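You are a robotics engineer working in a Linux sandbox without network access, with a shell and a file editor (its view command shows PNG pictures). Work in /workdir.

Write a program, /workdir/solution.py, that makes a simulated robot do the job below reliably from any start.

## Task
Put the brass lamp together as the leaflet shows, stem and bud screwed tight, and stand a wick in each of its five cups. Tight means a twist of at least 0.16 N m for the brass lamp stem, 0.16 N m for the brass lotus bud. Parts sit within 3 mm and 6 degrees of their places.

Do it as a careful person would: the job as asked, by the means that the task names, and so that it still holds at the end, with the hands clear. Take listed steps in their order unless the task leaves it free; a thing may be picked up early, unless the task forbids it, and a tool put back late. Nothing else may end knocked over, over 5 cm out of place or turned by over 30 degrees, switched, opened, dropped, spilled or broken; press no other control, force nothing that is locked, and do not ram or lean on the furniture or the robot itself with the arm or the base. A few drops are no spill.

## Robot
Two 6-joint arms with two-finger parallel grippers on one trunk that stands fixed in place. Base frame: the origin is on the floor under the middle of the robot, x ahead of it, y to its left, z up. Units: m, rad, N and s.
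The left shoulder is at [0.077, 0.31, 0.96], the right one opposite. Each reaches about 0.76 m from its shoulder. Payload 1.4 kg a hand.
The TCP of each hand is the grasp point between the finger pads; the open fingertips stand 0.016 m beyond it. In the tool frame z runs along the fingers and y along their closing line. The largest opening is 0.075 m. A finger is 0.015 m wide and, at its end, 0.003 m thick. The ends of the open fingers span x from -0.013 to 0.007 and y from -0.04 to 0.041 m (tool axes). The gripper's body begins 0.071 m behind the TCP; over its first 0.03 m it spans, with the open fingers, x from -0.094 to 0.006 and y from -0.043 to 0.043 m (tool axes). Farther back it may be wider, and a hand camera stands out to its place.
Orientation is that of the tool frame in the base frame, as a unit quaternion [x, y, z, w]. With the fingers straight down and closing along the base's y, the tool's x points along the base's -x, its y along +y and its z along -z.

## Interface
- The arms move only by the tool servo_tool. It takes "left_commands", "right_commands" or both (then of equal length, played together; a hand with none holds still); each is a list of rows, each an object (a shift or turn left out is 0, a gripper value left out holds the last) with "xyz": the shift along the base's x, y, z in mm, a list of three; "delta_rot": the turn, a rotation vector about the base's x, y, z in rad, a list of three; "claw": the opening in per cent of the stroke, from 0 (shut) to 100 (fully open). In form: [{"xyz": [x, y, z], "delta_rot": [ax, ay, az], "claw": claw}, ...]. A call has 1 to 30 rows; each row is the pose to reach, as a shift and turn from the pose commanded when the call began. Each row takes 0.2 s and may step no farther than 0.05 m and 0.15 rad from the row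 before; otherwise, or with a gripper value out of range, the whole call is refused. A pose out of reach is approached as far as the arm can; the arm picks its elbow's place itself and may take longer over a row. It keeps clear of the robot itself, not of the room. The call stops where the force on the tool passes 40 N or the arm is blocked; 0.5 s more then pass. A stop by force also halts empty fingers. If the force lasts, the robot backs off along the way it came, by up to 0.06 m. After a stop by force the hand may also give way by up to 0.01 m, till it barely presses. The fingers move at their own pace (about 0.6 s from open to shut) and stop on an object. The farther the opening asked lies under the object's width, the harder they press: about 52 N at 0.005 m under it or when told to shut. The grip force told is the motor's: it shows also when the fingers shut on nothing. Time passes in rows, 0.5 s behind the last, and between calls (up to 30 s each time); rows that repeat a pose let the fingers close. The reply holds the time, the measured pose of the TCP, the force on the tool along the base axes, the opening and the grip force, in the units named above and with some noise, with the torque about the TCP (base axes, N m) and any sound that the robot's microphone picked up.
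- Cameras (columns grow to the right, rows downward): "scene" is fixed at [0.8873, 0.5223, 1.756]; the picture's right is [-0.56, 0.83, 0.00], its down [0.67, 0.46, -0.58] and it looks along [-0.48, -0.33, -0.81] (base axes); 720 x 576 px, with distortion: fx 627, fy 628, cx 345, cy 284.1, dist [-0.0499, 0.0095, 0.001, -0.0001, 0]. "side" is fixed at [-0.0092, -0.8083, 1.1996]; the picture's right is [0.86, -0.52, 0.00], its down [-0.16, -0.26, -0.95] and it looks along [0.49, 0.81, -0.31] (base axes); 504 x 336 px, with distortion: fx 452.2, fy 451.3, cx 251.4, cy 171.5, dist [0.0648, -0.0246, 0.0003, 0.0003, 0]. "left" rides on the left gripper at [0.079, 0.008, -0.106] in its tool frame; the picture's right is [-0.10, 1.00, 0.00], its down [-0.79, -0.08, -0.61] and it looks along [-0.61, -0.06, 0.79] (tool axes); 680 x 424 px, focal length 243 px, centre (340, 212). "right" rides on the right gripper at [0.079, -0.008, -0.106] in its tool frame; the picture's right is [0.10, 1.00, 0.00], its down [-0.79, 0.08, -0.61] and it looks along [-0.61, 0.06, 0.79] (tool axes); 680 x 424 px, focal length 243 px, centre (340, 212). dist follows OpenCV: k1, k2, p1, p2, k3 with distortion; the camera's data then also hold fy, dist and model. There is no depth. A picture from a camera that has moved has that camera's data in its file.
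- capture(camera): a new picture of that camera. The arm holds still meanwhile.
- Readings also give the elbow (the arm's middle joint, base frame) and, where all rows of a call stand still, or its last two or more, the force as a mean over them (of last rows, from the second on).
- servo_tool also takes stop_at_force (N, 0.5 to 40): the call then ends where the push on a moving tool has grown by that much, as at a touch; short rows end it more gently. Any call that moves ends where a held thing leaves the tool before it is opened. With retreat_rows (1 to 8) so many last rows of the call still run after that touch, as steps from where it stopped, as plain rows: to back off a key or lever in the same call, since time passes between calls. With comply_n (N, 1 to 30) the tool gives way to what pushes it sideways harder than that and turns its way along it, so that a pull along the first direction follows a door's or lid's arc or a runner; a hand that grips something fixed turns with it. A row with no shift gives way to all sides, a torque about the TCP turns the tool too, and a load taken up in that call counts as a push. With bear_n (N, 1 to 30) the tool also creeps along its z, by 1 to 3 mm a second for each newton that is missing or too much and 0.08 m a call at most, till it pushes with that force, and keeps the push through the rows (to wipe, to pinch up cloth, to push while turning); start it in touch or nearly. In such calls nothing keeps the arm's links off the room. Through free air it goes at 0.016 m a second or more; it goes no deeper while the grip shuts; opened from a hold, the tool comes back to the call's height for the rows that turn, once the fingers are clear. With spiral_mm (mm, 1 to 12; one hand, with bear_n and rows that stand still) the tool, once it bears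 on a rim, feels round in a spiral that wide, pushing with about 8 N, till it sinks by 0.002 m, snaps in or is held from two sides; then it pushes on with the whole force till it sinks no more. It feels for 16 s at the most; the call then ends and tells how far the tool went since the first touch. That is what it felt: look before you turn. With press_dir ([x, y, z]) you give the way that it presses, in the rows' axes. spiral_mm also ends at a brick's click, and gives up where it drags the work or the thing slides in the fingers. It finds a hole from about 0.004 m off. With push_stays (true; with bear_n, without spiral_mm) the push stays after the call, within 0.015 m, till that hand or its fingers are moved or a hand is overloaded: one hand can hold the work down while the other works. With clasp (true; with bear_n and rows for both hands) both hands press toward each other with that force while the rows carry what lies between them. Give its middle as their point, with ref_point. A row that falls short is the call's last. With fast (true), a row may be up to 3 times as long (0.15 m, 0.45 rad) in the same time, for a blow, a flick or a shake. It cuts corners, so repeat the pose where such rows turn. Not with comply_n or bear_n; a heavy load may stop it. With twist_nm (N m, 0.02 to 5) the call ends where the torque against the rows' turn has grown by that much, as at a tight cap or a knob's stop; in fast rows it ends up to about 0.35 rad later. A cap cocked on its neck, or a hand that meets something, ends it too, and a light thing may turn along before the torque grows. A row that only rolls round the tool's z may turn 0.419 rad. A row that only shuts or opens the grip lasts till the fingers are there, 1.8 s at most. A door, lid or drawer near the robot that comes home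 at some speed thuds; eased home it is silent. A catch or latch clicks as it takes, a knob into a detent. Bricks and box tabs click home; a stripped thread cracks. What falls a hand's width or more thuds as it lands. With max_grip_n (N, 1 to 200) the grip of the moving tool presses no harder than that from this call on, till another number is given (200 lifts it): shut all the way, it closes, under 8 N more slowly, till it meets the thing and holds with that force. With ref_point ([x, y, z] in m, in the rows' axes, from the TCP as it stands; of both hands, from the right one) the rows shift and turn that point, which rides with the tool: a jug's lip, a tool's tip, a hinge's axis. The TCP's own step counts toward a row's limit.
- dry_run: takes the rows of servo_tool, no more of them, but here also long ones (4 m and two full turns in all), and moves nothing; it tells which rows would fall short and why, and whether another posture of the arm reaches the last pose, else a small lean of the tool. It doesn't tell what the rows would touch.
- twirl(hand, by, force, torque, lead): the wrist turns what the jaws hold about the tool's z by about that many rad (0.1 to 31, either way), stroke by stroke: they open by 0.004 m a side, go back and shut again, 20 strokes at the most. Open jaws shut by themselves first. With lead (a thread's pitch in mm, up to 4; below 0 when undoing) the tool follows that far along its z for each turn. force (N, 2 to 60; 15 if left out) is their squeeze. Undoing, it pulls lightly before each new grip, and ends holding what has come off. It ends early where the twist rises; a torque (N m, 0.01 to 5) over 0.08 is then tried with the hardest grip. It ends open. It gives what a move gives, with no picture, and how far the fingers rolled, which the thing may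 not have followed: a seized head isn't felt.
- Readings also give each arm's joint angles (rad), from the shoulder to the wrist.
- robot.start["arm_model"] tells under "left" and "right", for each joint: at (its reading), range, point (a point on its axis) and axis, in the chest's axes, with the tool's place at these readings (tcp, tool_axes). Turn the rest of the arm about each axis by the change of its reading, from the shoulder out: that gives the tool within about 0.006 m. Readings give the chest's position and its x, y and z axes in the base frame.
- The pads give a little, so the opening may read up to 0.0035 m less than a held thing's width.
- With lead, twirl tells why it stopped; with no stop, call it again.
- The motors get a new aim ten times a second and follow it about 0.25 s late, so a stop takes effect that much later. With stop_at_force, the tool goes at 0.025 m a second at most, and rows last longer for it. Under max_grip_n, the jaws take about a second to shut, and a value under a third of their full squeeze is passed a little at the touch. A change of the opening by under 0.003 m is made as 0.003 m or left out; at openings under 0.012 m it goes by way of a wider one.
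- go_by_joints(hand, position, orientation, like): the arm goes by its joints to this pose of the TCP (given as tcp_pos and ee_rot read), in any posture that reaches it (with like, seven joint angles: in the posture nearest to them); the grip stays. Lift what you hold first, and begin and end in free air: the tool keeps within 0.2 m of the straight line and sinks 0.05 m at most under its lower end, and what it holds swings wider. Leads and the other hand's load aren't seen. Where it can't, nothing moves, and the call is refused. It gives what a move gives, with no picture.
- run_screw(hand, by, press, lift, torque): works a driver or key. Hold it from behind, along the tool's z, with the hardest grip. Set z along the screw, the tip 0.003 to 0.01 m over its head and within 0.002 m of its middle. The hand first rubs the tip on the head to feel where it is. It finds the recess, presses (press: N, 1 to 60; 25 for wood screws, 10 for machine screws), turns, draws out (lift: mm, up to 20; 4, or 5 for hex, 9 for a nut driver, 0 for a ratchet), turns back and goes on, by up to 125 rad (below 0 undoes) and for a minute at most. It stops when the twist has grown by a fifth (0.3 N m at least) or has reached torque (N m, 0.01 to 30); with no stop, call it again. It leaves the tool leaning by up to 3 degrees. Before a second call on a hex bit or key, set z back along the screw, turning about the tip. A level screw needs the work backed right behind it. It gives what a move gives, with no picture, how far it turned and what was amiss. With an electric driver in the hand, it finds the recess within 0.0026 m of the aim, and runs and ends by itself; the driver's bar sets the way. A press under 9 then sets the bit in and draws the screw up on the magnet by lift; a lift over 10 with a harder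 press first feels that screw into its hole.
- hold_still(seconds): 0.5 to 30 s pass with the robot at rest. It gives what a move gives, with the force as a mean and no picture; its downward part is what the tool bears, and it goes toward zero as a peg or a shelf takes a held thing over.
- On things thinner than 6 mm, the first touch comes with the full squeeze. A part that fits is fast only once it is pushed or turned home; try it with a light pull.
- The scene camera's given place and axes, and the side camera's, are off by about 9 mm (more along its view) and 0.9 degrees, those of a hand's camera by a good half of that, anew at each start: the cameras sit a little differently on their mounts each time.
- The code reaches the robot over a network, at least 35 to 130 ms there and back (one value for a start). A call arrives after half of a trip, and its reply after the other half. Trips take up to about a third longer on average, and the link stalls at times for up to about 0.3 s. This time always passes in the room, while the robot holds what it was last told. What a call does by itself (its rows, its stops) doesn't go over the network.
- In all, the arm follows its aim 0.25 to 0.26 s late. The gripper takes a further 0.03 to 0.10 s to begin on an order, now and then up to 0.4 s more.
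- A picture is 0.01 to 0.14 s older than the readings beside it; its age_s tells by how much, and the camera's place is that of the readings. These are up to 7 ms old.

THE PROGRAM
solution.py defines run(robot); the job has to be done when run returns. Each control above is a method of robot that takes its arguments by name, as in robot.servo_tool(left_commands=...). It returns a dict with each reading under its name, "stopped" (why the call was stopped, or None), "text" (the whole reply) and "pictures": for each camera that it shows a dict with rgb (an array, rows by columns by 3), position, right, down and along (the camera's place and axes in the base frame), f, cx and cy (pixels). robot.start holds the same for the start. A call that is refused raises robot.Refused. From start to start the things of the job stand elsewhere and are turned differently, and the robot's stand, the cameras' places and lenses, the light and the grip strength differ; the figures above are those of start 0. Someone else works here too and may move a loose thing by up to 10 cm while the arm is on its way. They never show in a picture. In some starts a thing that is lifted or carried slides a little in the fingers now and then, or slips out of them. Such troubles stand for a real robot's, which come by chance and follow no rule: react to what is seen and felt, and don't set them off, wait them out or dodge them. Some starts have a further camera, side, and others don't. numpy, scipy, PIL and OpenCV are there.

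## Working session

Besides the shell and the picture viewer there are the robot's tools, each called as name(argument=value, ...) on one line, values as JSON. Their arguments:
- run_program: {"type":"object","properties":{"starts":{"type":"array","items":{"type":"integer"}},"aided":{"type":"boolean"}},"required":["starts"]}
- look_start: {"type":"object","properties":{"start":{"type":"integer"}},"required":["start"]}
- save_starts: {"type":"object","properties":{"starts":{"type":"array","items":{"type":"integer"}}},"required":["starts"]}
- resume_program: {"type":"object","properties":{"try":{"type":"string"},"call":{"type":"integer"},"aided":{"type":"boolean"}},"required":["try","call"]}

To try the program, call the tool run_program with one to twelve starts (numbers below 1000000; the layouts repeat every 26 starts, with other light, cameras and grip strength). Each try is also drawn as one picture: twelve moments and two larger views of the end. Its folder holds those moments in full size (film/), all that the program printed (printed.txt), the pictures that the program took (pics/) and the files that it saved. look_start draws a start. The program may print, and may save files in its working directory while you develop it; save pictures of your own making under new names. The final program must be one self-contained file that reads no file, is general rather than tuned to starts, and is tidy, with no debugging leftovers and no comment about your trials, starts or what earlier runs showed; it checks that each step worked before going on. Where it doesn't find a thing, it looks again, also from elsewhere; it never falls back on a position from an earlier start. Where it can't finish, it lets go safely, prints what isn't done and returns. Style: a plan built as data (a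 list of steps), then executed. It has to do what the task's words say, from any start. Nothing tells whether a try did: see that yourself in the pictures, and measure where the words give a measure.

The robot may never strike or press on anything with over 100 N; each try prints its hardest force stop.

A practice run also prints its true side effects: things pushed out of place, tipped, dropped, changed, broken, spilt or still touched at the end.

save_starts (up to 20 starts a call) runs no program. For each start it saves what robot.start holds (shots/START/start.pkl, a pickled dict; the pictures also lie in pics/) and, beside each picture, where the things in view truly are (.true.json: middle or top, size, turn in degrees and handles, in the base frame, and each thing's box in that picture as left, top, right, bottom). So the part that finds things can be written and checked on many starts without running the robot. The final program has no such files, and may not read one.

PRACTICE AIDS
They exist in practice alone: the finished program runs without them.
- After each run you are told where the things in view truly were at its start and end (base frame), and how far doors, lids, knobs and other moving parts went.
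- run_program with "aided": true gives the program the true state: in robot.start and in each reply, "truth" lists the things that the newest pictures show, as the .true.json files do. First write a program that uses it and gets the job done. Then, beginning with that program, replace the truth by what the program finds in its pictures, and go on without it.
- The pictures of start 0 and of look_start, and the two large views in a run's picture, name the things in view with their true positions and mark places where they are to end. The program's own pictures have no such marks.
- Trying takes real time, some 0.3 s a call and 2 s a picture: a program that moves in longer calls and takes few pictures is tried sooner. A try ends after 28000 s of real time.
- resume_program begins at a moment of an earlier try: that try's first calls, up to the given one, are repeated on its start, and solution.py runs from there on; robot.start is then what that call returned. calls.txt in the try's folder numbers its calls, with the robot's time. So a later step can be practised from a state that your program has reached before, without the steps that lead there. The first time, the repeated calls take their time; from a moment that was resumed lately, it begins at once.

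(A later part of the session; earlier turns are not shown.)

```bash
cd /workdir && cat dev/src/20_view.py dev/src/30_calibration.py
```

```text
# ---------------------------------------------------------------- pictures

# The right gripper in its tool frame, in mm; the left one mirrors it.  On a finger, y counts
# outward from the pad.
FINGER_TIP = [(7, 0, 16), (7, 2.5, 16), (-7, 0, 16), (-7, 2.5, 16), (-14, 0, 10), (7, 7.8, -13), (7, 0, -13), (-29, 0, -13)]
FINGER_ROOT = [(7, 7.8, -13), (7, 0, -13), (-29, 0, -13), (7, 24.5, -54), (7, 25, -72), (7, 0, -72), (-62, 0, -66),
               (-62, 25, -72)]
CARRIAGE = [(x, y, z) for x in (7, -30) for y in (25, -43) for z in (-64, -74)]
HOUSING = [(x, y, z) for x in (6, -94) for y in (43, -43) for z in (-71, -135)]
FINGER_EDGES = [((-17.0, 0.95, 6), (-37.4, 0.95, -26), (-1, 0, 1)),  # from, to, outward
                ((6.65, 4.25, 6), (6.75, 8.1, -15), (0, 1, 0)),
                ((6.9, 11.8, -23), (7.05, 21.75, -47), (0, 1, 0))]
CARRIAGE_EDGE = ((6.75, -24, -64.25), (6.75, -36, -64.25), (0, 0, 1))
SPOT = 4.0  # pixels: the radius of the round spots that are sought at each level of shrinking


def on_finger(points, finger, opening):
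    """Tool-frame places of points that ride on the finger at +y (1) or -y (-1)."""
    return (np.asarray(points, float) * MM + (0, opening / 2, 0)) * (1, finger, 1)


def smooth(image, sigma):
    return cv2.GaussianBlur(image.astype(np.float32), (0, 0), sigma)


def sample(image, pixels):
    """The image's values between its pixels."""
    flat = np.asarray(pixels, np.float32).reshape(-1, 2)
    grid = np.pad(flat, ((0, -len(flat) % 512 + 512), (0, 0))).reshape(-1, 512, 2)
    values = cv2.remap(image, grid, None, cv2.INTER_LINEAR, borderMode=cv2.BORDER_REPLICATE)
    return values.reshape((-1,) + image.shape[2:])[:len(flat)].reshape(np.shape(pixels)[:-1] + image.shape[2:])


def paint_hull(mask, pixels, value=1):
    corners = cv2.convexHull(np.int32(np.clip(pixels, -2000, 2000).reshape(-1, 2) * 8))
    cv2.fillConvexPoly(mask, corners, value, cv2.LINE_8, 3)


def peaks(curves):
    """Place (in samples) and height of each curve's highest point."""
    rows, top = np.arange(len(curves)), curves[:, 1:-1].argmax(1) + 1
    left, middle, right = (curves[rows, top + k] for k in (-1, 0, 1))
    return top + np.clip(0.5 * (left - right) / np.minimum(left - 2 * middle + right, -1e-9), -1, 1), middle


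class View:
    """A hand camera's picture together with the state of the arm that took it."""

    def __init__(self, arm, picture):
        self.arm, self.rgb, self.width = arm, np.asarray(picture["rgb"]), arm.width
        self.lens = np.array([[picture["f"], 0, picture["cx"] - 0.5], [0, picture["f"], picture["cy"] - 0.5], [0, 0, 1]])
        self.reading = arm.joints - arm.offset
        self.tweak, self.spots = np.zeros(6), {}
        self.update()

    def update(self):
        """Take over the arm's present calibration."""
        self.joints = self.reading + self.arm.offset + self.tweak
        self.tool = self.arm.forward(self.joints)
        self.camera = self.tool @ self.arm.mount
        self.eye, self.matrix = self.camera[:3, 3], self.lens @ inverse(self.camera)[:3]

    def project(self, points):
        """Pixels of points in the base frame; those behind the camera land outside the picture."""
        local = points @ self.matrix[:, :3].T + self.matrix[:, 3]
        return np.where(local[..., 2:] > 0.005, local[..., :2] / np.maximum(local[..., 2:], 0.005), -999)

    def silhouette(self, *bodies):
        """Mask of convex bodies given in the tool frame."""
        mask = np.zeros(self.rgb.shape[:2], np.uint8)
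        for body in bodies:
            paint_hull(mask, self.project(transform(self.tool, body)))
        return mask

    def finger_mask(self, finger):
        return self.silhouette(*(on_finger(body, finger, self.width) for body in (FINGER_TIP, FINGER_ROOT)))

    @cached_property
    def clear(self):
        """1 where the picture shows something else than the gripper."""
        gripper = self.silhouette(on_finger(CARRIAGE, self.arm.side, self.width), np.array(HOUSING) * MM)
        mask = 1 - cv2.dilate(gripper | self.finger_mask(1) | self.finger_mask(-1), np.ones((5, 5)))
        return np.pad(mask[2:-2, 2:-2], 2)

    def shows(self, pixels):
        return sample(self.clear, np.round(pixels)) > 0

    @cached_property
    def colour(self):
        """Log colours with the grey gripper taken as neutral: brightness, redness and yellowness."""
        grey = np.median(self.rgb[-60:, 260:420], (0, 1)) + 6
        red, green, blue = np.moveaxis(np.log((smooth(self.rgb, 0.6) + 6) / grey), 2, 0)
        return np.dstack([(red + green + blue) / 3, red - green, green - blue]).astype(np.float32)

    @cached_property
    def tones(self):
        """The same as plain differences, whose edges lie where the picture's do."""
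        grey = np.median(self.rgb[-60:, 260:420], (0, 1))
        red, green, blue = np.moveaxis(smooth(self.rgb, 0.7) / grey, 2, 0)
        return np.dstack([(red + green + blue) / 3, red - green, green - blue]).astype(np.float32)

    @cached_property
    def likeness(self):
        """How much each pixel has the colour of cotton, and of brass."""
        bright, red, yellow = np.moveaxis(self.colour, 2, 0)
        ramp = lambda values, low, high: np.float32(np.clip((values - low) / (high - low), 0, 1))
        return ramp(yellow, 0.38, 0.22) * ramp(red, -0.2, -0.08) * ramp(bright, -0.2, 0.2), ramp(yellow, 0.3, 0.5) * ramp(red, -0.05, 0.05)

    def on_sphere(self, rays, level):
        """Pixels in the shrunk stereographic picture, where balls look round right to the edge."""
        return (2 * self.lens[0, 0] * rays[:, :2] / (norm(rays) + rays[:, 2])[:, None] + (260, 190)) * 2 ** (-level / 2)

    def roundness(self, level, brass):
        """At each pixel of that picture, how far edges go round it and the colour within is right."""
        if (level, brass) not in self.spots:
            shrink = 2 ** (level / 2)
            flat = (np.dstack(np.meshgrid(np.arange(0, 520, shrink), np.arange(0, 380, shrink))) - (260, 190)) / (2 * self.lens[0, 0])
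            pixels = 2 * flat / np.maximum(1 - (flat ** 2).sum(2, keepdims=True), 0.1) * self.lens[0, 0] + self.lens[:2, 2]
            redraw = lambda image: sample(smooth(image, 0.5 * shrink), pixels)
            colour = redraw(self.colour) * np.float32((0.5, 0.5, 1) if brass else (1, 2, 2))
            slopes = cv2.Sobel(colour, -1, 1, 0) / 8 + 1j * cv2.Sobel(colour, -1, 0, 1) / 8
            edges = (slopes ** 2).sum(2) / ((abs(slopes) ** 2).sum(2) + (0.05 if brass else 0.025) ** 2)
            offsets = np.arange(-6, 7) + 1j * np.arange(-6, 7)[:, None] + 1e-9
            ring = np.exp(-(abs(offsets) - SPOT) ** 2) * (offsets / abs(offsets)) ** 2
            response = sum(cv2.filter2D(np.float32(part(edges)), -1, part(ring)) for part in (np.real, np.imag)) / abs(ring).sum()
            self.spots[level, brass] = np.float32(response * smooth(redraw(self.likeness[brass]), SPOT / 2.5))
        return self.spots[level, brass]


# ---------------------------------------------------------------- calibration

MOUNT_DOUBT = np.r_[[4.5 * MM] * 3, [0.35 * DEG] * 3]
CELL, CORNER, CELLS = 1.5 * MM, np.array([0.2, -0.7, TABLE]), (800, 330)  # the map of the counter


def find_fingers(arm, views):
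    """Place the hand's camera by the outline of its fingers; gives the weights of that place."""
    image = smooth(np.mean([view.rgb for view in views], (0, 3)), 0.7)
    edges = [(edge, finger) for edge in FINGER_EDGES for finger in (-1, 1)] + [(CARRIAGE_EDGE, arm.side)]
    line = lambda shifted: np.concatenate([on_finger(np.linspace(*edge[:2], 12) + shifted(*np.array(edge)), finger, views[0].width)
                                           for edge, finger in edges])
    points, ahead, outside = line(lambda a, b, out: 0), line(lambda a, b, out: unit(b - a)), line(lambda a, b, out: out)

    def project(places, mount):
        local = transform(inverse(mount), places) @ views[0].lens.T
        return local[..., :2] / local[..., 2:]

    nominal = arm.mount
    normals = unit(project(ahead, nominal) - project(points, nominal))[:, ::-1] * (1, -1)
    normals *= np.sign(((project(outside, nominal) - project(points, nominal)) * normals).sum(1))[:, None]
    shifts = np.mgrid[-18:19:1.5, -12:13, -18:19:1.5].reshape(3, -1).T * MM
    trials = project(points - shifts[:, None], nominal)
    rise = sample(image, trials + 2.5 * normals) - sample(image, trials - 2.5 * normals)
    arm.mount = shift(*shifts[np.clip(rise, -30, 30).sum(1).argmax()]) @ nominal
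    for reach in (5, 3, 2, 2):
        pixels, steps = project(points, arm.mount), np.arange(-reach, reach + 0.1, 0.5)
        across = pixels[:, None] + steps[:, None] * normals[:, None]
        place, height = peaks(sample(image, across + 0.7 * normals[:, None]) - sample(image, across - 0.7 * normals[:, None]))
        miss = place / 2 - reach
        slope = np.array([((project(points, nudged(arm.mount, 1e-5 * e)) - pixels) * normals).sum(1) / 1e-5 for e in np.eye(6)])
        weighted = slope * (height > 6) / (1 + (2 * miss / reach) ** 2) / 0.4 ** 2
        weights = weighted @ slope.T + np.diag(MOUNT_DOUBT ** -2)
        pull = weighted @ miss - twist_between(nominal, arm.mount) / MOUNT_DOUBT ** 2
        arm.mount = nudged(arm.mount, np.linalg.solve(weights, pull))
    return weights


def rays_through(view, pixels):
    return unit(np.c_[pixels, np.ones(len(pixels))] @ np.linalg.inv(view.lens).T)


def match_features(views):
    """Rows of two view numbers, a ray in each view toward the same feature, and their doubt."""
    detector, features, rows = cv2.SIFT_create(2000, contrastThreshold=0.02), [], []
    for view in views:
        grey = np.uint8(smooth(view.rgb.mean(2), 0.5))
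        keys, words = detector.detectAndCompute(grey, cv2.erode(view.clear, np.ones((9, 9))))
        features.append((rays_through(view, np.array([key.pt for key in keys]) - 0.25),
                         np.sqrt(words / words.sum(1, keepdims=True)), np.array([key.size for key in keys])))
    for (i, (rays, words, sizes)), (j, (other_rays, other_words, other_sizes)) in combinations(enumerate(features), 2):
        gaps = 1 - words @ other_words.T
        best, (least, second) = gaps.argmin(1), np.partition(gaps, 1, 1)[:, :2].T
        for k in np.flatnonzero((gaps.argmin(0)[best] == np.arange(len(best))) & (least < 0.5 * second)):
            rows.append([i, j, *rays[k], *other_rays[best[k]], 0.7e-3 + 0.115e-3 * (sizes[k] + other_sizes[best[k]])])
    return np.reshape(rows, (-1, 9))


def spread_out(view, half):
    """The counter's grain as seen from above, where a patch of it is in view, and its blur."""
    ground = np.array([[0, CELL, CORNER[0]], [CELL, 0, CORNER[1]], [0, 0, CORNER[2]], [0, 0, 1]])
    cols, rows = np.meshgrid(*(np.arange(2 * count) / 2 - 0.25 for count in CELLS))
    places = CORNER + CELL * np.dstack([rows, cols, 0 * rows])
    pixels = view.project(places)
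    shrink = lambda image: cv2.resize(np.float32(image), CELLS, interpolation=cv2.INTER_AREA)
    bright, _, yellow = np.moveaxis(shrink(sample(view.colour, pixels)), 2, 0)
    rays = places[::2, ::2] - view.eye
    blur = rays @ view.camera[:3, 2] * norm(rays) / -rays[..., 2] / view.lens[0, 0]
    bare = (shrink(view.shows(pixels)) == 1) & (blur < 3.2 * MM) & (smooth(yellow, 1) < 0.17) & (bright > 0.25)
    bare = cv2.erode(np.uint8(bare), np.ones((7, 7)))
    average = lambda sigma: smooth(bright * bare, sigma) / (smooth(bare, sigma) + 1e-6)
    grain = np.clip(average(1) - average(4), -0.06, 0.06) * bare
    return grain, cv2.blur(np.float32(bare), (2 * half + 1,) * 2) > 0.97, blur, view.matrix @ ground


def match_counter(views, reach, half=13, step=14):
    """Rows as from match_features, for patches of the bare counter."""
    maps, rows = [spread_out(view, half) for view in views], []
    for (i, (grain, bare, blur, warp)), (j, (other, other_bare, other_blur, other_warp)) in combinations(enumerate(maps), 2):
        wide, grid = half + reach, np.zeros_like(bare)
        grid[wide + 5 * i % step:-wide:step, wide + 5 * j % step:-wide:step] = True
        for row, col in np.argwhere(grid & bare & other_bare):
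            cut = lambda image, size: image[row - size:row + size + 1, col - size:col + size + 1]
            scores = cv2.matchTemplate(cut(other, wide), cut(grain, half), cv2.TM_CCOEFF_NORMED)
            _, top, _, (x, y) = cv2.minMaxLoc(scores)
            if top < 0.6 or not 0 < min(x, y) <= max(x, y) < 2 * reach:
                continue
            near = scores[y - 1:y + 2, x - 1:x + 2]
            skew = (near[0, 2] + near[2, 0] - near[0, 0] - near[2, 2]) / 4
            bend = np.array([[3 * top - near[1].sum(), skew], [skew, 3 * top - near[:, 1].sum()]])
            if np.linalg.eigvalsh(bend)[0] > 0.015:
                found = np.linalg.solve(2 * bend, [near[1, 2] - near[1, 0], near[2, 1] - near[0, 1]]) + (col + x - reach, row + y - reach)
                rows.append([i, j, *np.linalg.solve(views[i].lens, warp @ (col, row, 1)),
                             *np.linalg.solve(views[j].lens, other_warp @ (*found, 1)),
                             0.1 * MM + 0.15 * np.hypot(blur[row, col], other_blur[row, col])])
    return np.reshape(rows, (-1, 9))


def feature_misses(eyes, rays):
    """The angle by which two rays fail to meet."""
    across = np.cross((eyes[:, 1] - eyes[:, 0])[:, None], rays)
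    return (across[:, 0] * rays[:, 1]).sum(1, keepdims=True) / np.sqrt((across ** 2).sum((1, 2)))[:, None]


def counter_misses(eyes, rays):
    """How far apart two rays strike the counter."""
    spots = eyes + rays * (TABLE - eyes[..., 2:]) / rays[..., 2:]
    return (spots[:, 0] - spots[:, 1])[:, :2]


def calibrate(arms, views):
    """Find the joints' offsets and the cameras' mounts that make the views agree."""
    mounts = [(find_fingers(arm, [view for view in views if view.arm is arm]), arm.mount) for arm in arms]
    priors = linalg.block_diag(*[linalg.block_diag(np.eye(6) / (2 * DEG) ** 2, weights) for weights, _ in mounts],
                               np.eye(6 * len(views)) / (0.05 * DEG) ** 2)

    def adjust(evidence, tolerance):
        cameras = np.array([view.camera for view in views])
        moves = np.zeros((len(views), 6, len(priors)))
        for i, view in enumerate(views):
            first = 12 * arms.index(view.arm)
            moves[i, :, first:first + 6] = moves[i, :, 24 + 6 * i:30 + 6 * i] = view.arm.jacobian(view.joints, view.eye)
            moves[i, :, first + 6:first + 12] = linalg.block_diag(view.tool[:3, :3], view.tool[:3, :3])
        moves = moves.reshape(-1, len(priors))
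        state = [np.r_[arm.offset, twist_between(mount, arm.mount)] for arm, (_, mount) in zip(arms, mounts)]
        weights, pull = priors, priors @ np.concatenate(state + [view.tweak for view in views])
        for misses, rows in evidence:
            pairs = rows[:, :2].astype(int)
            eyes = cameras[pairs, :3, 3]
            rays = np.einsum("nkij,nkj->nki", cameras[pairs, :3, :3], rows[:, 2:8].reshape(-1, 2, 3))
            miss = misses(eyes, rays) / rows[:, 8:]
            slope = np.zeros(miss.shape + (6 * len(views),))
            for k, nudge in enumerate(1e-6 * np.eye(12).reshape(12, 2, 6)):
                moved = misses(eyes + nudge[:, :3], rays + np.cross(nudge[:, 3:], rays)) / rows[:, 8:]
                slope[np.arange(len(rows)), :, 6 * pairs[:, k // 6] + k % 6] = (moved - miss) / 1e-6
            trust = np.repeat(0.2 / (1 + (norm(miss) / tolerance) ** 2) ** 2, miss.shape[1])
            slope = slope.reshape(miss.size, len(moves)) @ moves
            weights, pull = weights + (slope.T * trust) @ slope, pull + slope.T @ (trust * miss.ravel())
        step = -np.linalg.solve(weights, pull).reshape(-1, 6)
        for k, arm in enumerate(arms):
            arm.offset, arm.mount = arm.offset + step[2 * k], nudged(arm.mount, step[2 * k + 1])
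        for view, tweak in zip(views, step[4:]):
            view.tweak = view.tweak + tweak
            view.update()
        note("adjust", tolerance, len(miss), (norm(miss) < 2).sum())
        return weights

    for view in views:
        view.update()
    features = (feature_misses, match_features(views))
    for tolerance in np.geomspace(60, 2.5, 16):
        adjust([features], tolerance)
    for reach, tolerances in ((8, (8, 6, 4, 3, 2.5)), (3, (2.5,) * 3)):
        patches = (counter_misses, match_counter(views, reach))
        for tolerance in tolerances:
            weights = adjust([features, patches], tolerance)
    return features, patches, weights
```

```bash
cd /workdir && cat dev/src/40_shapes.py dev/src/50_scene.py
```

```text
# ---------------------------------------------------------------- the parts' shapes

class Lathe:
    """A round body, from its profile: (radius, height) in mm, from the bottom over the side to the top."""
    GRAIN, RIM = 0.5 * MM, 90 * MM

    def __init__(self, profile, centre=(0, 0, 0)):
        self.profile, self.centre = np.array(profile, float) * MM, np.array(centre, float)
        section = np.vstack([self.profile, (self.profile * (-1, 1))[::-1]]) if self.profile[0, 0] == 0 else self.profile
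        inside = np.zeros(np.int32((self.profile.max(0) + 2 * self.RIM) / self.GRAIN)[::-1], np.uint8)
        cv2.fillPoly(inside, [np.int32((section + self.RIM) / self.GRAIN * 8)], 1, cv2.LINE_8, 3)
        self.gaps = np.float32(self.GRAIN * (ndimage.distance_transform_edt(1 - inside) - ndimage.distance_transform_edt(inside)))
        runs = np.diff(self.profile, axis=0)
        self.lengths, self.normals = norm(runs), unit(runs)[:, ::-1] * (1, -1)

    def distance(self, points):
        x, y, z = np.moveaxis(points - self.centre, -1, 0)
        return sample(self.gaps, (np.stack([np.hypot(x, y), z], -1) + self.RIM) / self.GRAIN)

    def place(self, sections, angles):
        return self.centre + np.c_[sections[:, 0] * np.cos(angles), sections[:, 0] * np.sin(angles), sections[:, 1]]

    def stations(self, spacing):
        """Points along the profile, with the normals there."""
        counts = np.maximum(np.round(self.lengths / spacing), 1).astype(int)
        runs = np.repeat(np.arange(len(counts)), counts)
        shares = np.concatenate([(np.arange(count) + 0.5) / count for count in counts])[:, None]
        return self.profile[runs] * (1 - shares) + self.profile[runs + 1] * shares, self.normals[runs]

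    @staticmethod
    def round_about(radii, spacing):
        """Numbers of circles and angles on them, evenly spaced."""
        counts = np.ceil(2 * np.pi * radii / spacing).astype(int)
        return np.repeat(np.arange(len(radii)), counts), np.concatenate([np.arange(count) * 2 * np.pi / max(count, 1) for count in counts])

    def skin(self, spacing):
        sections, _ = self.stations(spacing)
        circles, angles = self.round_about(sections[:, 0], spacing)
        return self.place(sections[circles], angles)

    def outline(self, eye, spacing):
        """Points where the surface turns away from the eye, and the surface's normals there."""
        x, y, height = eye - self.centre
        away, bearing = np.hypot(x, y), np.arctan2(y, x)
        sections, normals = self.stations(spacing)
        cosines = (sections[:, 0] * normals[:, 0] - normals[:, 1] * (height - sections[:, 1])) / (normals[:, 0] * away + 1e-12)
        flank = (abs(cosines) < 1) & (normals[:, 0] > 0)
        swings = np.arccos(cosines[flank])
        circles, angles = self.round_about(self.profile[1:-1, 0], spacing)
        rims, below, above = self.profile[1:-1][circles], self.normals[:-1][circles], self.normals[1:][circles]
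        sight = np.c_[away * np.cos(angles), np.full(len(angles), height)] - rims
        lower, upper = (sight * below).sum(1), (sight * above).sum(1)
        edge = (lower * upper < 0) & (below[:, 0] * above[:, 1] > below[:, 1] * above[:, 0])
        blend = unit(below * abs(upper)[:, None] + above * abs(lower)[:, None])
        angles = bearing + np.r_[swings, -swings, angles[edge]]
        return (self.place(np.r_[sections[flank], sections[flank], rims[edge]], angles),
                self.place(np.r_[normals[flank], normals[flank], blend[edge]], angles) - self.centre)


class Shape:
    """A kind of part.  Its frame lies in the middle of its underside, with z along its axis."""

    def __init__(self, name, *bodies, core, weight, brass=True):
        self.name, self.bodies, self.weight, self.brass = name, bodies, weight, brass
        self.core_radius, self.core = np.array(core) * MM  # its roundest feature, and how high that lies
        self.height = max(body.profile[:, 1].max() for body in bodies)
        self.radius = max(body.profile[:, 0].max() + norm(body.centre) for body in bodies)
        self.skin = np.concatenate([body.skin(6 * MM) for body in bodies])
        self.middle = np.array([0, 0, self.height / 2])
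        self.reach = norm(self.skin - self.middle).max()

    def distance(self, points):
        return np.min([body.distance(points) for body in self.bodies], 0)

    def outline(self, eye, spacing):
        return [np.concatenate(column) for column in zip(*(body.outline(eye, spacing) for body in self.bodies))]


BOARD_SIZE = np.array([0.23, 0.31])
CUP_CENTRES = transform(turn("z", np.arange(5) * 72 * DEG), np.array([[46 * MM, 0, 0]]))[:, 0]
FOOT = Shape("foot", Lathe([(0, 0), (58, 0), (58, 4), (52, 9), (47, 11), (42, 19), (30, 28), (16, 33), (10, 36), (15, 40), (15, 42), (3.8, 42), (3.8, 68), (0, 68)]), core=(55, 10), weight=11.0)
DISH = Shape("dish", Lathe([(4.4, 0), (30, 0), (48, 3), (60, 9), (59, 10.5), (47, 5), (30, 3), (14, 3), (12, 14), (4.4, 14), (4.4, 0)]), core=(56, 9), weight=2.1)
STEM = Shape("stem", Lathe([(0, 0), (12.3, 0), (12.3, 11), (8, 17), (8, 21), (10.5, 26), (13, 35), (13.3, 42), (11, 55), (8, 72), (8, 76), (10.5, 79.5), (7.5, 83),
                            (7.5, 86), (11, 96), (11, 99), (3.8, 99), (3.8, 127), (0, 127)]), core=(14, 42), weight=3.1)
RING = Shape("ring", Lathe([(4.4, 0), (12, 0), (12, 16), (4.4, 16), (4.4, 0)]),
             *(Lathe([(0, 0), (10, 0), (13.5, 9), (12, 9), (9, 2), (0, 2)], centre) for centre in CUP_CENTRES), core=(13, 8), weight=1.3)
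BUD = Shape("bud", Lathe([(0, 0), (11.5, 0), (11.5, 5), (8.5, 7), (11.5, 13), (13.3, 19), (13.5, 25), (10.5, 34), (5.5, 44), (0, 53)]), core=(14, 22), weight=1.2)
WICK = Shape("wick", Lathe([(0, 0), (5.5, 0), (7, 4), (7.3, 9), (6, 15), (3, 21), (1.3, 27), (0, 31)]), core=(7.7, 9), weight=0.0, brass=False)


@dataclass(eq=False)
class Part:
    shape: Shape
    pose: np.ndarray
    match: float = 0.0  # the share of its outline that the last pictures bore out

    @property
    def middle(self):
        return transform(self.pose, self.shape.middle)

    @property
    def skin(self):
        return transform(self.pose, self.shape.skin)

    @property
    def tilt(self):
        return np.arccos(np.clip(self.pose[2, 2], -1, 1))

    def distance(self, points):
        return self.shape.distance(transform(inverse(self.pose), points))


STANDING = np.r_[10 * MM, 10 * MM, 1.5 * MM, 0.004, 0.004, 0.2]  # doubts about a part's place and turn
ANYHOW = np.r_[10 * MM, 10 * MM, 10 * MM, 0.4, 0.4, 0.4]


def visible_outline(part, view, others=()):
    """Outline points that the view shows, their pixels, and the outward direction in the picture."""
    eye = transform(inverse(part.pose), view.eye)
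    spacing = max(1.5 * MM, 3 * norm(eye - part.shape.middle) / view.lens[0, 0], part.shape.radius / 16)
    points, normals = part.shape.outline(eye, spacing)
    points, normals = transform(part.pose, points), normals @ part.pose[:3, :3].T
    pixels = view.project(points)
    outward = unit(view.project(points + MM * normals) - pixels)
    sight = (points + 0.8 * MM * normals)[:, None] + unit(view.eye - points)[:, None] * np.geomspace(2 * MM, 0.12, 36)[:, None]
    seen = view.shows(pixels + 2 * outward) & view.shows(pixels - 2 * outward) & (sight[:, 0, 2] > TABLE + 0.5 * MM)
    for thing in (part, *others):
        seen &= thing.distance(sight).min(1) > 0
    return points[seen], pixels[seen], outward[seen], seen.sum() / max(len(seen), 1)


def find_edges(view, pixels, outward, reach, brass):
    """How far along the outward direction the picture's edge lies, and how plain it is."""
    steps = np.arange(-reach - 1, reach + 1.1, 0.5)
    across = sample(view.tones, pixels[:, None] + steps[:, None] * outward[:, None])
    change = (across[:, :-2] - across[:, 2:]) / (across[..., :1].mean(1, keepdims=True) + 0.3)
    if brass:
        strength = np.hypot(0.3 * change[..., 0], np.maximum(change[..., 2] + 0.5 * change[..., 1], 0))
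    else:
        strength = norm(change * (1, 2, 2))
    place, height = peaks(strength * (1 - 0.5 * (steps[1:-1] / (reach + 0.5)) ** 2))
    return steps[1] + place / 2, height


def fit_outline(part, views, doubt, others=(), reaches=(5, 3, 2, 2)):
    """Move the part, within the doubt about its middle and its turn, till its outline lies on the views' edges."""
    centred = shift(*part.shape.middle)
    start = part.pose @ centred
    prior = np.diag(np.asarray(doubt, float) ** -2) if np.ndim(doubt) == 1 else doubt
    weights, part.match = prior, 0.0
    for reach in reaches:
        weights, pull, hits, count = prior.copy(), -prior @ twist_between(start, part.pose @ centred), 0, 0
        for view in views:
            points, pixels, outward, _ = visible_outline(part, view, others)
            if len(points) < 6:
                continue
            miss, plain = find_edges(view, pixels, outward, reach, part.shape.brass)
            push = np.array([((view.project(points + 1e-5 * e) - pixels) * outward).sum(1) / 1e-5 for e in np.eye(3)]).T
            slope = np.c_[push, np.cross(points - part.middle, push)]
            trust = np.minimum(plain / 0.04, 1) ** 2 / (1 + (2.5 * miss / reach) ** 2) ** 2
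            weighted = slope.T * trust / 0.5 ** 2
            own, own_pull = weighted @ slope, weighted @ miss
            # each view's own place is a little unsure, which caps what it can tell
            spread = own[:, :3] @ np.linalg.inv(own[:3, :3] + np.eye(3) / (0.4 * MM) ** 2)
            weights, pull = weights + own - spread @ own[:3], pull + own_pull - spread @ own_pull[:3]
            hits, count = hits + (np.minimum(plain / 0.04, 1) * np.clip(2 - abs(miss) / 0.7, 0, 1)).sum(), count + len(points)
        part.pose = nudged(part.pose @ centred, np.linalg.solve(weights, pull)) @ inverse(centred)
        part.match = hits / (count + 4)
    return weights


# ---------------------------------------------------------------- finding things

def box_distance(points, low, high):
    beyond = np.maximum(low - points, points - high)
    return norm(np.maximum(beyond, 0)) + np.minimum(beyond.max(-1), 0)


def grid(low, high, step):
    return np.stack(np.meshgrid(*(np.arange(a, b + 1e-6, step) for a, b in zip(low, high)), indexing="ij"), -1)


def find_board(views):
    """The pose of the wooden parts board, from a map of the yellowness at its height."""
    step = 2 * MM
    places = grid((0.12, -0.55, BOARD), (0.85, 0.4, BOARD), step)[:, :, 0]
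    layers = []
    for view in views:
        pixels = view.project(places)
        steep = unit(view.eye - places)[..., 2] > 0.45
        layers.append(np.where(view.shows(pixels) & steep, sample(view.colour, pixels)[..., 2], np.inf))
    layers = np.sort(layers, 0)
    counts = np.isfinite(layers).sum(0)
    yellow = np.where(counts > 0, np.take_along_axis(layers, counts[None] // 3, 0)[0], 0.12)
    yellow = np.float32(np.clip(yellow, 0.08, 0.26))
    around, best = grid((-0.21, -0.21, 0), (0.21, 0.21, 0), step)[:, :, 0], (-np.inf, None)
    for yaw in np.arange(-20, 20.1, 0.5) * DEG:
        edge = (abs(transform(turn("z", -yaw), around))[..., :2] - BOARD_SIZE / 2).max(-1)
        band = -np.clip(edge / step, -1, 1) * np.exp(-(edge / (8 * MM)) ** 2)
        _, top, _, (col, row) = cv2.minMaxLoc(cv2.filter2D(yellow, -1, np.float32(band - abs(band) * band.sum() / abs(band).sum())))
        if top > best[0]:
            best = top, shift(*places[row, col]) @ turn("z", yaw)
    return best[1]


def round_spots(shape, views, places):
    """How well the views show, at each place, a round thing of the size and colour of the shape's core."""
    total, count = np.zeros(len(places)), np.zeros(len(places))
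    for view in views:
        local = transform(inverse(view.camera), places)
        scale = 2 * view.lens[0, 0] / np.maximum(norm(local) + local[:, 2], 1e-3)
        levels = np.round(2 * np.log2(scale * shape.core_radius / SPOT)).astype(int)
        seen = view.shows(view.project(places)) & (levels >= -1)
        for level in np.unique(levels[seen]):
            chosen = seen & (levels == level)
            total[chosen] += sample(view.roundness(level, shape.brass), view.on_sphere(local[chosen], level))
        count += seen
    return total / (count + 1.5)


def guesses(shape, core, ground):
    """Poses to try for a part whose core is at this place, each with whether it stands on the ground."""
    yaws = np.arange(0, 72, 12) * DEG if shape is RING else [0.0]
    for yaw in yaws:
        if abs(core[2] - shape.core - ground) < max(6 * MM, shape.core):
            yield shift(*core[:2], ground) @ turn("z", yaw), True
    tilts = ((40, 6), (92, 20 if shape is STEM else 10)) if shape.height > shape.radius * 2 else ((0, 1), (18, 5))
    for tilt, count in tilts:
        for heading in np.arange(count) * 2 * np.pi / count:
            for yaw in yaws[::2]:
                yield shift(*core) @ turn("z", heading) @ turn("y", tilt * DEG) @ turn("z", yaw - heading) @ shift(z=-shape.core), False


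def best_views(part, views, others, count):
    worth = [len(visible_outline(part, view, others)[0]) / norm(view.eye - part.middle) for view in views]
    return [views[i] for i in np.argsort(worth)[::-1][:count] if worth[i] > 0]


def search(shape, views, places, scene, wanted):
    """Parts of this shape whose cores lie among the places, the best matches first."""
    scores, found = round_spots(shape, views, places), []
    for _ in range(2 * wanted + 5):
        core, score = places[scores.argmax()], scores.max()
        if score < 0.1 or sum(part.match > 0.78 for part in found) >= wanted:
            break
        scores[norm(places - core) < max(12 * MM, shape.core_radius / 3)] = 0
        others = scene.parts + found
        near = best_views(Part(shape, shift(*core) @ shift(z=-shape.core)), views, others, 7)
        trials = [(Part(shape, pose), STANDING if stands else ANYHOW) for pose, stands in guesses(shape, core, scene.ground(core))]
        for part, doubt in trials:
            fit_outline(part, near[:5], doubt, reaches=(10, 6, 4) if shape.radius > 0.03 else (6, 4))
        trials = sorted(trials, key=lambda trial: -trial[0].match - 0.1 * (trial[1] is STANDING))[:4]
        for part, doubt in trials:
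            fit_outline(part, near, doubt, others)
        part = max(trials, key=lambda trial: trial[0].match + 0.05 * (trial[1] is STANDING))[0]
        note("spot", shape.name, core, "%.2f" % score, "%.2f" % part.match, "%.0f" % (part.tilt / DEG), "%.2f" % colour_share(part, near))
        if part.match > 0.55 and colour_share(part, near) > 0.6 and scene.holds(part):
            found = [other for other in found if other.distance(part.skin).min() > -2 * MM or other.match > part.match]
            if all(other.distance(part.skin).min() > -2 * MM for other in found):
                found.append(part)
                scores[part.distance(places) < 3 * MM] = 0
    return sorted(found, key=lambda part: -part.match)[:wanted]


def colour_share(part, views):
    """How much of the part shows in its proper colour."""
    pixels = [view.project(part.skin) for view in views]
    shares = [sample(view.likeness[part.shape.brass], spots)[view.shows(spots)] for view, spots in zip(views, pixels)]
    return np.concatenate(shares + [[0.0]]).mean()


class Scene:
    """Where the parts lie, and what else stands in the way."""

    def __init__(self, board):
        self.board, self.parts = board, []
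        x, y = self.origin = board[:2, 3]
        self.front, self.back = x - 0.145, x + 0.115  # the bare strip of the counter
        self.fixtures = {"counter": ((-9, -9, 0), (9, 9, TABLE)),
                         "mat": ((x + 0.12, -9, 0), (9, 9, MAT)),
                         "figures": ((x + 0.165, -9, 0), (9, 9, 0.93)),
                         "display": ((x + 0.27, -9, 0), (9, 9, 1.4)),
                         "sponge": ((x - 0.11, -9, 0), (9, y - 0.42, 0.785)),
                         "leaflet": ((x - 0.135, y + 0.375, 0), (9, 9, 1.02)),
                         "trunk": ((-9, -9, 0), (0.14, 9, 0.91))}

    def ground(self, point):
        on_board = (abs(transform(inverse(self.board), point)[:2]) < BOARD_SIZE / 2).all()
        return BOARD if on_board else TABLE if point[0] < self.back + 0.012 else MAT

    def distance(self, points, parts=None):
        """How far the points are from everything; exact only nearby."""
        local = transform(inverse(self.board), points)
        gaps = np.minimum(box_distance(local, np.r_[-BOARD_SIZE / 2, -0.1], np.r_[BOARD_SIZE / 2, 0]), points[..., 2] - TABLE)
        for low, high in self.fixtures.values():
            gaps = np.minimum(gaps, box_distance(points, np.array(low), np.array(high)))
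        for part in self.parts if parts is None else parts:
            near = norm(points - part.middle) < part.shape.reach + 0.07
            gaps[near] = np.minimum(gaps[near], part.distance(points[near]))
        return gaps

    def holds(self, part):
        """Whether a part could rest there: on something, and in nothing."""
        return -5 * MM < self.distance(part.skin, [other for other in self.parts if other is not part]).min() < 6 * MM

    def places_for(self, shape, low, high):
        """Where the core of such a part could be, within these bounds."""
        step = max(2.5 * MM, shape.core_radius / 8)
        places = grid((*low, TABLE + 4 * MM), (*high, BOARD + max(shape.core, shape.core_radius / 3) + 8 * MM), step).reshape(-1, 3)
        gaps = self.distance(places)
        return places[(gaps > min(shape.core, shape.core_radius) / 2) & (gaps < shape.core + 6 * MM)]
```

```bash
cd /workdir/dev && cat build.py harness.py xlib.py off.py det.py x_survey.py dry.py
```

```text
import sys,glob,base64,pickle,zlib
# build.py [harness.py] [state.pkl]  -> solution.py
src=''.join(open(f).read() for f in sorted(glob.glob('/workdir/dev/src/*.py')))
open('/workdir/dev/lamp.py','w').write(src)
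if len(sys.argv)>1 and sys.argv[1]!='lib':
    src+='\n'+open('/workdir/dev/harness.py').read()
    if len(sys.argv)>2: src+='\nSTATE=%r\n'%base64.b85encode(zlib.compress(open(sys.argv[2],'rb').read())).decode()
    src+='\n'+open('/workdir/dev/xlib.py').read()+'\n'+open(sys.argv[1]).read()
if len(sys.argv)<2 or sys.argv[1]!='lib': open('/workdir/solution.py','w').write(src)
import pickle,base64,zlib,traceback,time as _time
np.set_printoptions(precision=4,suppress=True,linewidth=220)
_OUT=open('out.txt','w'); _VIEWS=[]; _CALLS=[]
def note(*w):
    print('[%d]'%len(_CALLS),*w,file=_OUT); _OUT.flush()
_vi=View.__init__
def _vinit(s,arm,pic):
    _vi(s,arm,pic); s.id=len(_VIEWS)
    _VIEWS.append(dict(hand=arm.name,pic={k:pic[k] for k in('f','cx','cy')},png=cv2.imencode('.png',np.asarray(pic['rgb']))[1],reading=s.reading.copy(),width=s.width,offset=arm.offset.copy(),mount=arm.mount.copy(),call=len(_CALLS)))
View.__init__=_vinit
class Spy:
    def __init__(s,r): s.r=r; s.start=r.start; s.Refused=r.Refused; s.truth=r.start.get('truth')
    def __getattr__(s,n):
        def f(**k):
            o=getattr(s.r,n)(**k)
            if o.get('truth'): s.truth=o['truth']
            _CALLS.append((n,k,{a:b for a,b in o.items() if a!='pictures'}))
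            return o
        return f
def dump(robot):
    pickle.dump(dict(views=_VIEWS,calls=_CALLS,start={k:v for k,v in robot.start.items() if k!='pictures'},cams={h:{k:v for k,v in p.items() if k!='rgb'} for h,p in robot.start.get('pictures',{}).items()}),open('log.pkl','wb'))
def guarded(fn):
    def run(robot):
        r=Spy(robot)
        try: fn(r)
        except BaseException: note(traceback.format_exc()); print('EXC')
        finally: dump(r)
    return run
_POINTS={}
class _P(pickle.Pickler):
    def persistent_id(s,o):
        if isinstance(o,(Spy,)) or type(o).__name__=='Fake': return 'robot'
        if isinstance(o,Shape): return o.name
        if isinstance(o,View): return 'view'
    def reducer_override(s,o):
        if isinstance(o,type) and globals().get(o.__name__) is o: return (eval,('_G[%r]'%o.__name__,))
        return NotImplemented
def freeze(state):
    import io;b=io.BytesIO();_P(b).dump(state);return b.getvalue()
def thaw(blob,robot):
    import io,builtins;builtins._G=globals()
    u=pickle.Unpickler(io.BytesIO(blob));u.persistent_load=lambda k:robot if k=='robot' else None if k=='view' else globals()[k.upper()]
    return u.load()
def restore(robot): return thaw(zlib.decompress(base64.b85decode(STATE)),robot)
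def checkpoint(name,state):
    note('checkpoint',name);open('state_%s_%d.pkl'%(name,len(_CALLS)),'wb').write(freeze(state))
def go(a,T,**k): return a.follow(straight(a.pose,T,.04,.13),**k)
def slow(a,T,step=.005,**k): return a.follow(straight(a.pose,T,step,.05),**k)
def gpose(part,h,az,tilt,depth=0): return shift(*transform(part.pose,np.array([0,0,h])))@turn('z',az)@turn('y',-tilt)@FINGERS_DOWN@shift(z=-depth)
def head(a,p): return np.arctan2(*(p[:2]-a.base[:2])[::-1])
def claw(a,w,n=1,**k): a.send([a.aim]*n,w,**k)
def rep(a,tag,T=None):
    note(tag,'pos',a.pose[:3,3],'err',None if T is None else twist_between(T,a.pose)*1e3,'lag',((a.aim-a.motors+a.strain(a.joints)/STIFFNESS)*1e3).round(1),'F',a.force,'M',a.moment,'w',a.width,a.reply[a.name+'_grip_force'],a.reply['stopped'],[l for l in a.reply['text'].split('\n') if l and not l.startswith(('left','right','chest','time','stops so'))])
def settle(a,T,tag='settle'):
    e=twist_between(T,a.pose)*1e3;n=len(_CALLS);a.settle(T);note(tag,e.round(1),'->',(twist_between(T,a.pose)*1e3).round(1),len(_CALLS)-n)
def refit(p,vs,doubt=(.004,.004,.001,.002,.002,.1),others=()):
    b=p.pose.copy();fit_outline(p,vs,doubt,others);note('refit',p.shape.name,(twist_between(b,p.pose)*1e3).round(1),'match %.2f'%p.match,'view',[v.id for v in vs])
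def raw(a,name,**k):
    r=getattr(a.robot,name)(**k);a.take_reading(r);a.reply=r;return r

def bear(a,w,n=3,torque=0):
    b=a.strain(a.joints);a.burden=np.array([0,0,-w,0,0,torque]);a.send(np.linspace(a.aim,a.aim-(a.strain(a.joints)-b)/STIFFNESS,n+1)[1:])
def weigh(a):
    base=a.aim.copy();ms=[]
    for s in(1,-1):
        a.send([base+s*2*FRICTION_LAG]*2+[base]*2);ms.append(a.motors.copy())
    lag=base-np.mean(ms,0);col=a.jacobian(a.joints,transform(a.pose,a.burden_point))[2]/STIFFNESS
    w=(col/FRICTION_LAG)@(lag/FRICTION_LAG)/norm(col/FRICTION_LAG)**2
    note('weigh',w.round(2),'per joint',(lag/col)[1:4].round(2),'rest',((lag-w*col)*1e3).round(1),'band',((ms[0]-ms[1])*500).round(1));a.burden[2]=-w;return w
def tool_over(grip,base,z,az):
    d=inverse(grip)[:2,2] if norm(inverse(grip)[:2,2])>.1 else -inverse(grip)[:2,0]
    return base@shift(z=z)@turn('z',az-np.arctan2(d[1],d[0]))@inverse(grip)
def about(c,ang): return shift(*c)@turn('z',ang)@shift(*-c)
def prep(a,tag,grip,base):
    p=inverse(base)@a.pose@grip
    note(tag,'xyz',(p[:3,3]*1e3).round(1),'tilt',(p[:2,2]*1e3).round(0),'yaw %.2f'%np.arctan2(p[1,0],p[0,0]),'lag',((a.aim-a.motors+a.strain(a.joints)/STIFFNESS)*1e3).round(0),'F',a.force,'M',a.moment,'w',a.width,[l for l in a.reply['text'].split('\n') if l and not l.startswith(('left','right','chest','time','stops so'))])
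# offline helpers: rebuild arms and views from a run's log
import sys,pickle,glob,json,time
sys.path.insert(0,'/workdir/dev')
import lamp
from lamp import *
np.set_printoptions(precision=3,suppress=True,linewidth=200)
class Fake:
    def __init__(s,start): s.start=start
def load(run,calibrated=False):
    L=pickle.load(open(f'/workdir/runs/{run}/log.pkl','rb'))
    st=dict(L['start']);st['pictures']=L['cams']
    rob=Fake(st);arms={h:Arm(rob,h) for h in('left','right')}
    V=[]
    for i,d in enumerate(L['views']):
        a=arms[d['hand']]
        v=View(a,dict(d['pic'],rgb=cv2.imdecode(d['png'],1)));v.reading=d['reading'];v.width=d['width'];v.id=i;v.call=d['call'];V.append(v)
        if calibrated: a.offset=d['offset'].copy();a.mount=d['mount'].copy()
    return L,arms,V
def save(name,rgb): cv2.imwrite(f'/workdir/v/{name}.png',np.ascontiguousarray(rgb[...,::-1] if rgb.ndim==3 else rgb))
def tile(ims,cols):
    h=max(i.shape[0] for i in ims);w=max(i.shape[1] for i in ims)
    ims=[cv2.copyMakeBorder(i if i.ndim==3 else np.dstack([i]*3),0,h-i.shape[0]+2,0,w-i.shape[1]+2,0) for i in ims]
    while len(ims)%cols: ims.append(np.zeros_like(ims[0]))
    return np.vstack([np.hstack(ims[i:i+cols]) for i in range(0,len(ims),cols)])
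def truth(n):
    out=[];on=False
    for l in open('/workdir/layouts.txt'):
        if l.startswith('=='): on=int(l.split()[1])==n%26
        elif on:
            nm=l[3:26].strip();c=eval(l[l.index('('):l.index(')')+1]);r=l[l.index(')')+1:]
            r=r[r.index(']')+1:].split() if ']' in r else ['0','0']
            out.append((nm,np.array(c),float(r[0]),float(r[1])))
    return out
import os
RUNS=['006_start4','006_start6']+sorted(os.path.basename(r) for r in glob.glob('/workdir/runs/007*'))
def num(run): return int(run.split('start')[1])
def loadc(run):
    L,arms,V=load(run);c=pickle.load(open(f'/workdir/dev/cal_{run}.pkl','rb'))
    for h,a in arms.items(): a.offset,a.mount=c[0][h]
    for v,t in zip(V,c[1]): v.tweak=t
    for v in V: v.update()
    return L,arms,V
SH={s.name:s for s in(FOOT,DISH,STEM,RING,BUD,WICK)}
def true_parts(n):
    out=[]
    for nm,c,yaw,tilt in truth(n):
        for k,s in SH.items():
            if k in nm and 'switch' not in nm:
                out.append(Part(s,shift(*c)@turn('z',yaw*DEG)@turn('x',tilt*DEG)@shift(*-s.middle)))
    return out
def draw(part,v,others=(),size=220,pad=1.25):
    pts,px,out,_=visible_outline(part,v,others);c=v.project(part.middle)
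    R=max(abs(v.project(transform(part.pose,part.shape.skin))-c).max()*pad,8);s=size/2/R
    im=cv2.warpAffine(v.rgb,np.array([[s,0,size/2-s*c[0]],[0,s,size/2-s*c[1]]]),(size,size),flags=cv2.INTER_CUBIC)
    for p in px: cv2.circle(im,tuple(np.int32(((p-c)*s+size/2)*16)),14,(0,0,255),-1,cv2.LINE_AA,4)
    cv2.putText(im,'%d %.2f'%(getattr(v,'id',0),part.match),(2,12),0,.4,(255,0,0));return im
def hz():
    src=open('/workdir/dev/harness.py').read();src=src[src.index('_POINTS={}'):];g=vars(lamp);g['Spy']=Fake;g['pickle']=pickle;exec(src,g);return g['freeze'],g['thaw']
def loadr(run,state):
    L=pickle.load(open(f'/workdir/runs/{run}/log.pkl','rb'));S=hz()[1](open(state,'rb').read(),None);arms=S[0];V=[]
    for i,d in enumerate(L['views']):
        a=arms[d['hand']];v=View(a,dict(d['pic'],rgb=cv2.imdecode(d['png'],1)));v.reading=d['reading'];v.width=d['width'];v.id=i;v.call=d['call'];v.update();V.append(v)
    return L,S,V
def crop(v,c,R,size=300):
    c=v.project(c);s=size/2/R
    return cv2.warpAffine(v.rgb,np.array([[s,0,size/2-s*c[0]],[0,s,size/2-s*c[1]]]),(size,size),flags=cv2.INTER_CUBIC)
def axial(part,v,rmax,z0,z1,s=6,over=True):
    "picture resampled on the plane through the part's axis that faces the camera; profile drawn on the right half"
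    e=transform(inverse(part.pose),v.eye);b=np.arctan2(e[1],e[0])+np.pi/2
    r,z=np.meshgrid(np.arange(-rmax,rmax,1/s),np.arange(z1,z0,-1/s))
    px=v.project(transform(part.pose,np.dstack([r*np.cos(b),r*np.sin(b),z]).reshape(-1,3)*MM)).reshape(r.shape+(2,))
    im=cv2.remap(v.rgb,px.astype(np.float32),None,cv2.INTER_CUBIC)
    pts=part.shape.outline(e,.5*MM)[0];n=np.array([e[0],e[1],0]);q=(e+(pts-e)*((e@n)/((e-pts)@n))[:,None])/MM
    for x,y in zip(q[:,0]*np.cos(b)+q[:,1]*np.sin(b),q[:,2]):
        if over: cv2.circle(im,(int((x+rmax)*s*16),int((z1-y)*s*16)),9,(0,0,255),-1,cv2.LINE_AA,4)
    for y in range(int(np.ceil(z0/10)*10),int(z1),10): cv2.putText(im,'-%d'%y,(0,int((z1-y)*s)+4),0,.35,(255,255,255))
    return im
from off import *
def one(run):
    L,arms,V=loadc(run);V=V[:17];log=[];lamp.note=lambda *w:log.append(' '.join(map(str,w)));t=time.time()
    B=find_board(V);S=Scene(B);x,y=S.origin;ts=[time.time()-t]
    for sh,n in((FOOT,1),(DISH,1),(RING,1),(STEM,1),(BUD,1),(WICK,5)):
        t=time.time();S.parts+=search(sh,V,S.places_for(sh,(x-.17,y-.3),(x+.17,y+.37)),S,n);ts.append(time.time()-t)
    T=true_parts(num(run));pairs=[(p,min([q for q in T if q.shape is p.shape],key=lambda q:norm(q.middle-p.middle))) for p in S.parts]
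    use=[(p,q) for p,q in pairs if p.shape is not RING and norm(p.middle-q.middle)<.04]
    A=np.array([p.middle for p,q in use]);Bq=np.array([q.middle for p,q in use]);a,b=A[:,0]+1j*A[:,1],Bq[:,0]+1j*Bq[:,1];r=((b-b.mean())*(a-a.mean()).conj()).sum();r/=abs(r)
    f=lambda m:(m[0]+1j*m[1]-a.mean())*r+b.mean()
    o='%s t%s yaw %.1f shift %s board %s %.1f n=%d\n   '%(run[9:],np.round(ts),np.angle(r)/DEG,((A-Bq).mean(0)*1e3).round(0),np.round(f(B[:2,3]),3),(np.arctan2(B[1,0],B[0,0])+np.angle(r))/DEG,len(S.parts))
    res=[]
    for p,q in pairs:
        e=f(p.middle)-(q.middle[0]+1j*q.middle[1]);o+=' %s%.2f(%.0f,%.0f,%.0f;%.0f)'%(p.shape.name[0],p.match,e.real*1e3,e.imag*1e3,(p.middle-q.middle)[2]*1e3,np.arccos(min(1,p.pose[:3,2]@q.pose[:3,2]))/DEG)
    pickle.dump([(p.shape.name,p.pose,p.match) for p in S.parts]+[('board',B,0)],open(f'det_{run}.pkl','wb'))
    return o,log
if __name__=='__main__':
    from multiprocessing import Pool
    runs=[r for r in RUNS if len(sys.argv)<2 or str(num(r)) in sys.argv[1:]]
    for o,log in Pool(2).map(one,runs):
        print(o)
        if len(runs)<3: print('\n'.join(log))
SURVEY = {  # x, y, z, heading, lean, roll
    "right": [(0.33, -0.47, 0.97, -0.3, 0.3, 0.0), (0.37, -0.45, 0.88, 0.2, 0.25, 0.0), (0.28, -0.30, 1.04, 0.0, 0.6, 0.0),
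              (0.40, -0.30, 0.96, 0.0, 0.1, 1.2), (0.52, -0.27, 0.95, 0.0, 0.25, 0.0), (0.43, -0.17, 0.98, 1.0, 0.35, 0.0),
              (0.27, -0.17, 0.95, 0.1, 0.05, 0.0), (0.38, -0.08, 0.96, 0.6, 0.15, -1.1), (0.47, -0.08, 0.955, 0.1, 0.3, 0.0),
              (0.35, 0.06, 0.97, 0.8, 0.3, 0.0)],
    "left": [(0.27, 0.28, 1.06, -0.1, 0.6, 0.0), (0.42, 0.2, 1.06, -0.2, 0.5, 0.0), (0.30, 0.10, 0.96, -0.2, 0.1, 0.0),
             (0.38, 0.06, 0.96, -0.6, 0.15, 1.1), (0.46, 0.05, 0.96, -0.1, 0.3, 0.0), (0.38, -0.03, 0.98, -1.2, 0.4, 0.0),
             (0.33, -0.04, 0.95, -0.8, 0.15, -0.9)]}
def main(robot):
    arms={h:Arm(robot,h) for h in('left','right')}
    park=lambda a:a.follow(straight(a.pose,tool_pose(.22,.36*a.side,1.0,0,.1),.04,.13))
    park(arms['right'])
    for h in('left','right'):
        a=arms[h]
        for s in SURVEY[h]:
            T=tool_pose(*s);a.follow(straight(a.pose,T,.04,.12));a.look()
        if h=='left': park(a)
    a.follow(straight(a.pose,tool_pose(.3,-.2,1.0,0,.1),.04,.12))
    a.follow(straight(a.pose,tool_pose(.33,-.47,.88,-1.,-.1),.04,.12))
    for w in(.075,.045,.02,0):
        a.send([a.aim]*5,w);a.look()
run=guarded(main)
# run solution.py against a purely kinematic robot (no pictures) to catch silly errors
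import sys,os,pickle,numpy as np;sys.path.insert(0,'/workdir');os.chdir('/tmp')
import solution as S
class R:
    Refused=RuntimeError;start={}
    def __getattr__(s,n): return lambda **k:{'stopped':None,'text':'','pictures':{h:dict(rgb=np.full((424,680,3),99,np.uint8),f=243,cx=340,cy=212) for h in('left','right')},'left_grip_force':0,'right_grip_force':0}
def tr(s,r): s.motors=s.aim.copy();s.force=s.moment=np.zeros(3)
S.Arm.take_reading=tr;S.fit_outline=lambda *a,**k:None
S.run(R());print(''.join(l for l in open('out.txt') if l[0]!='[' or 'Trace' in l)[-1500:])
```

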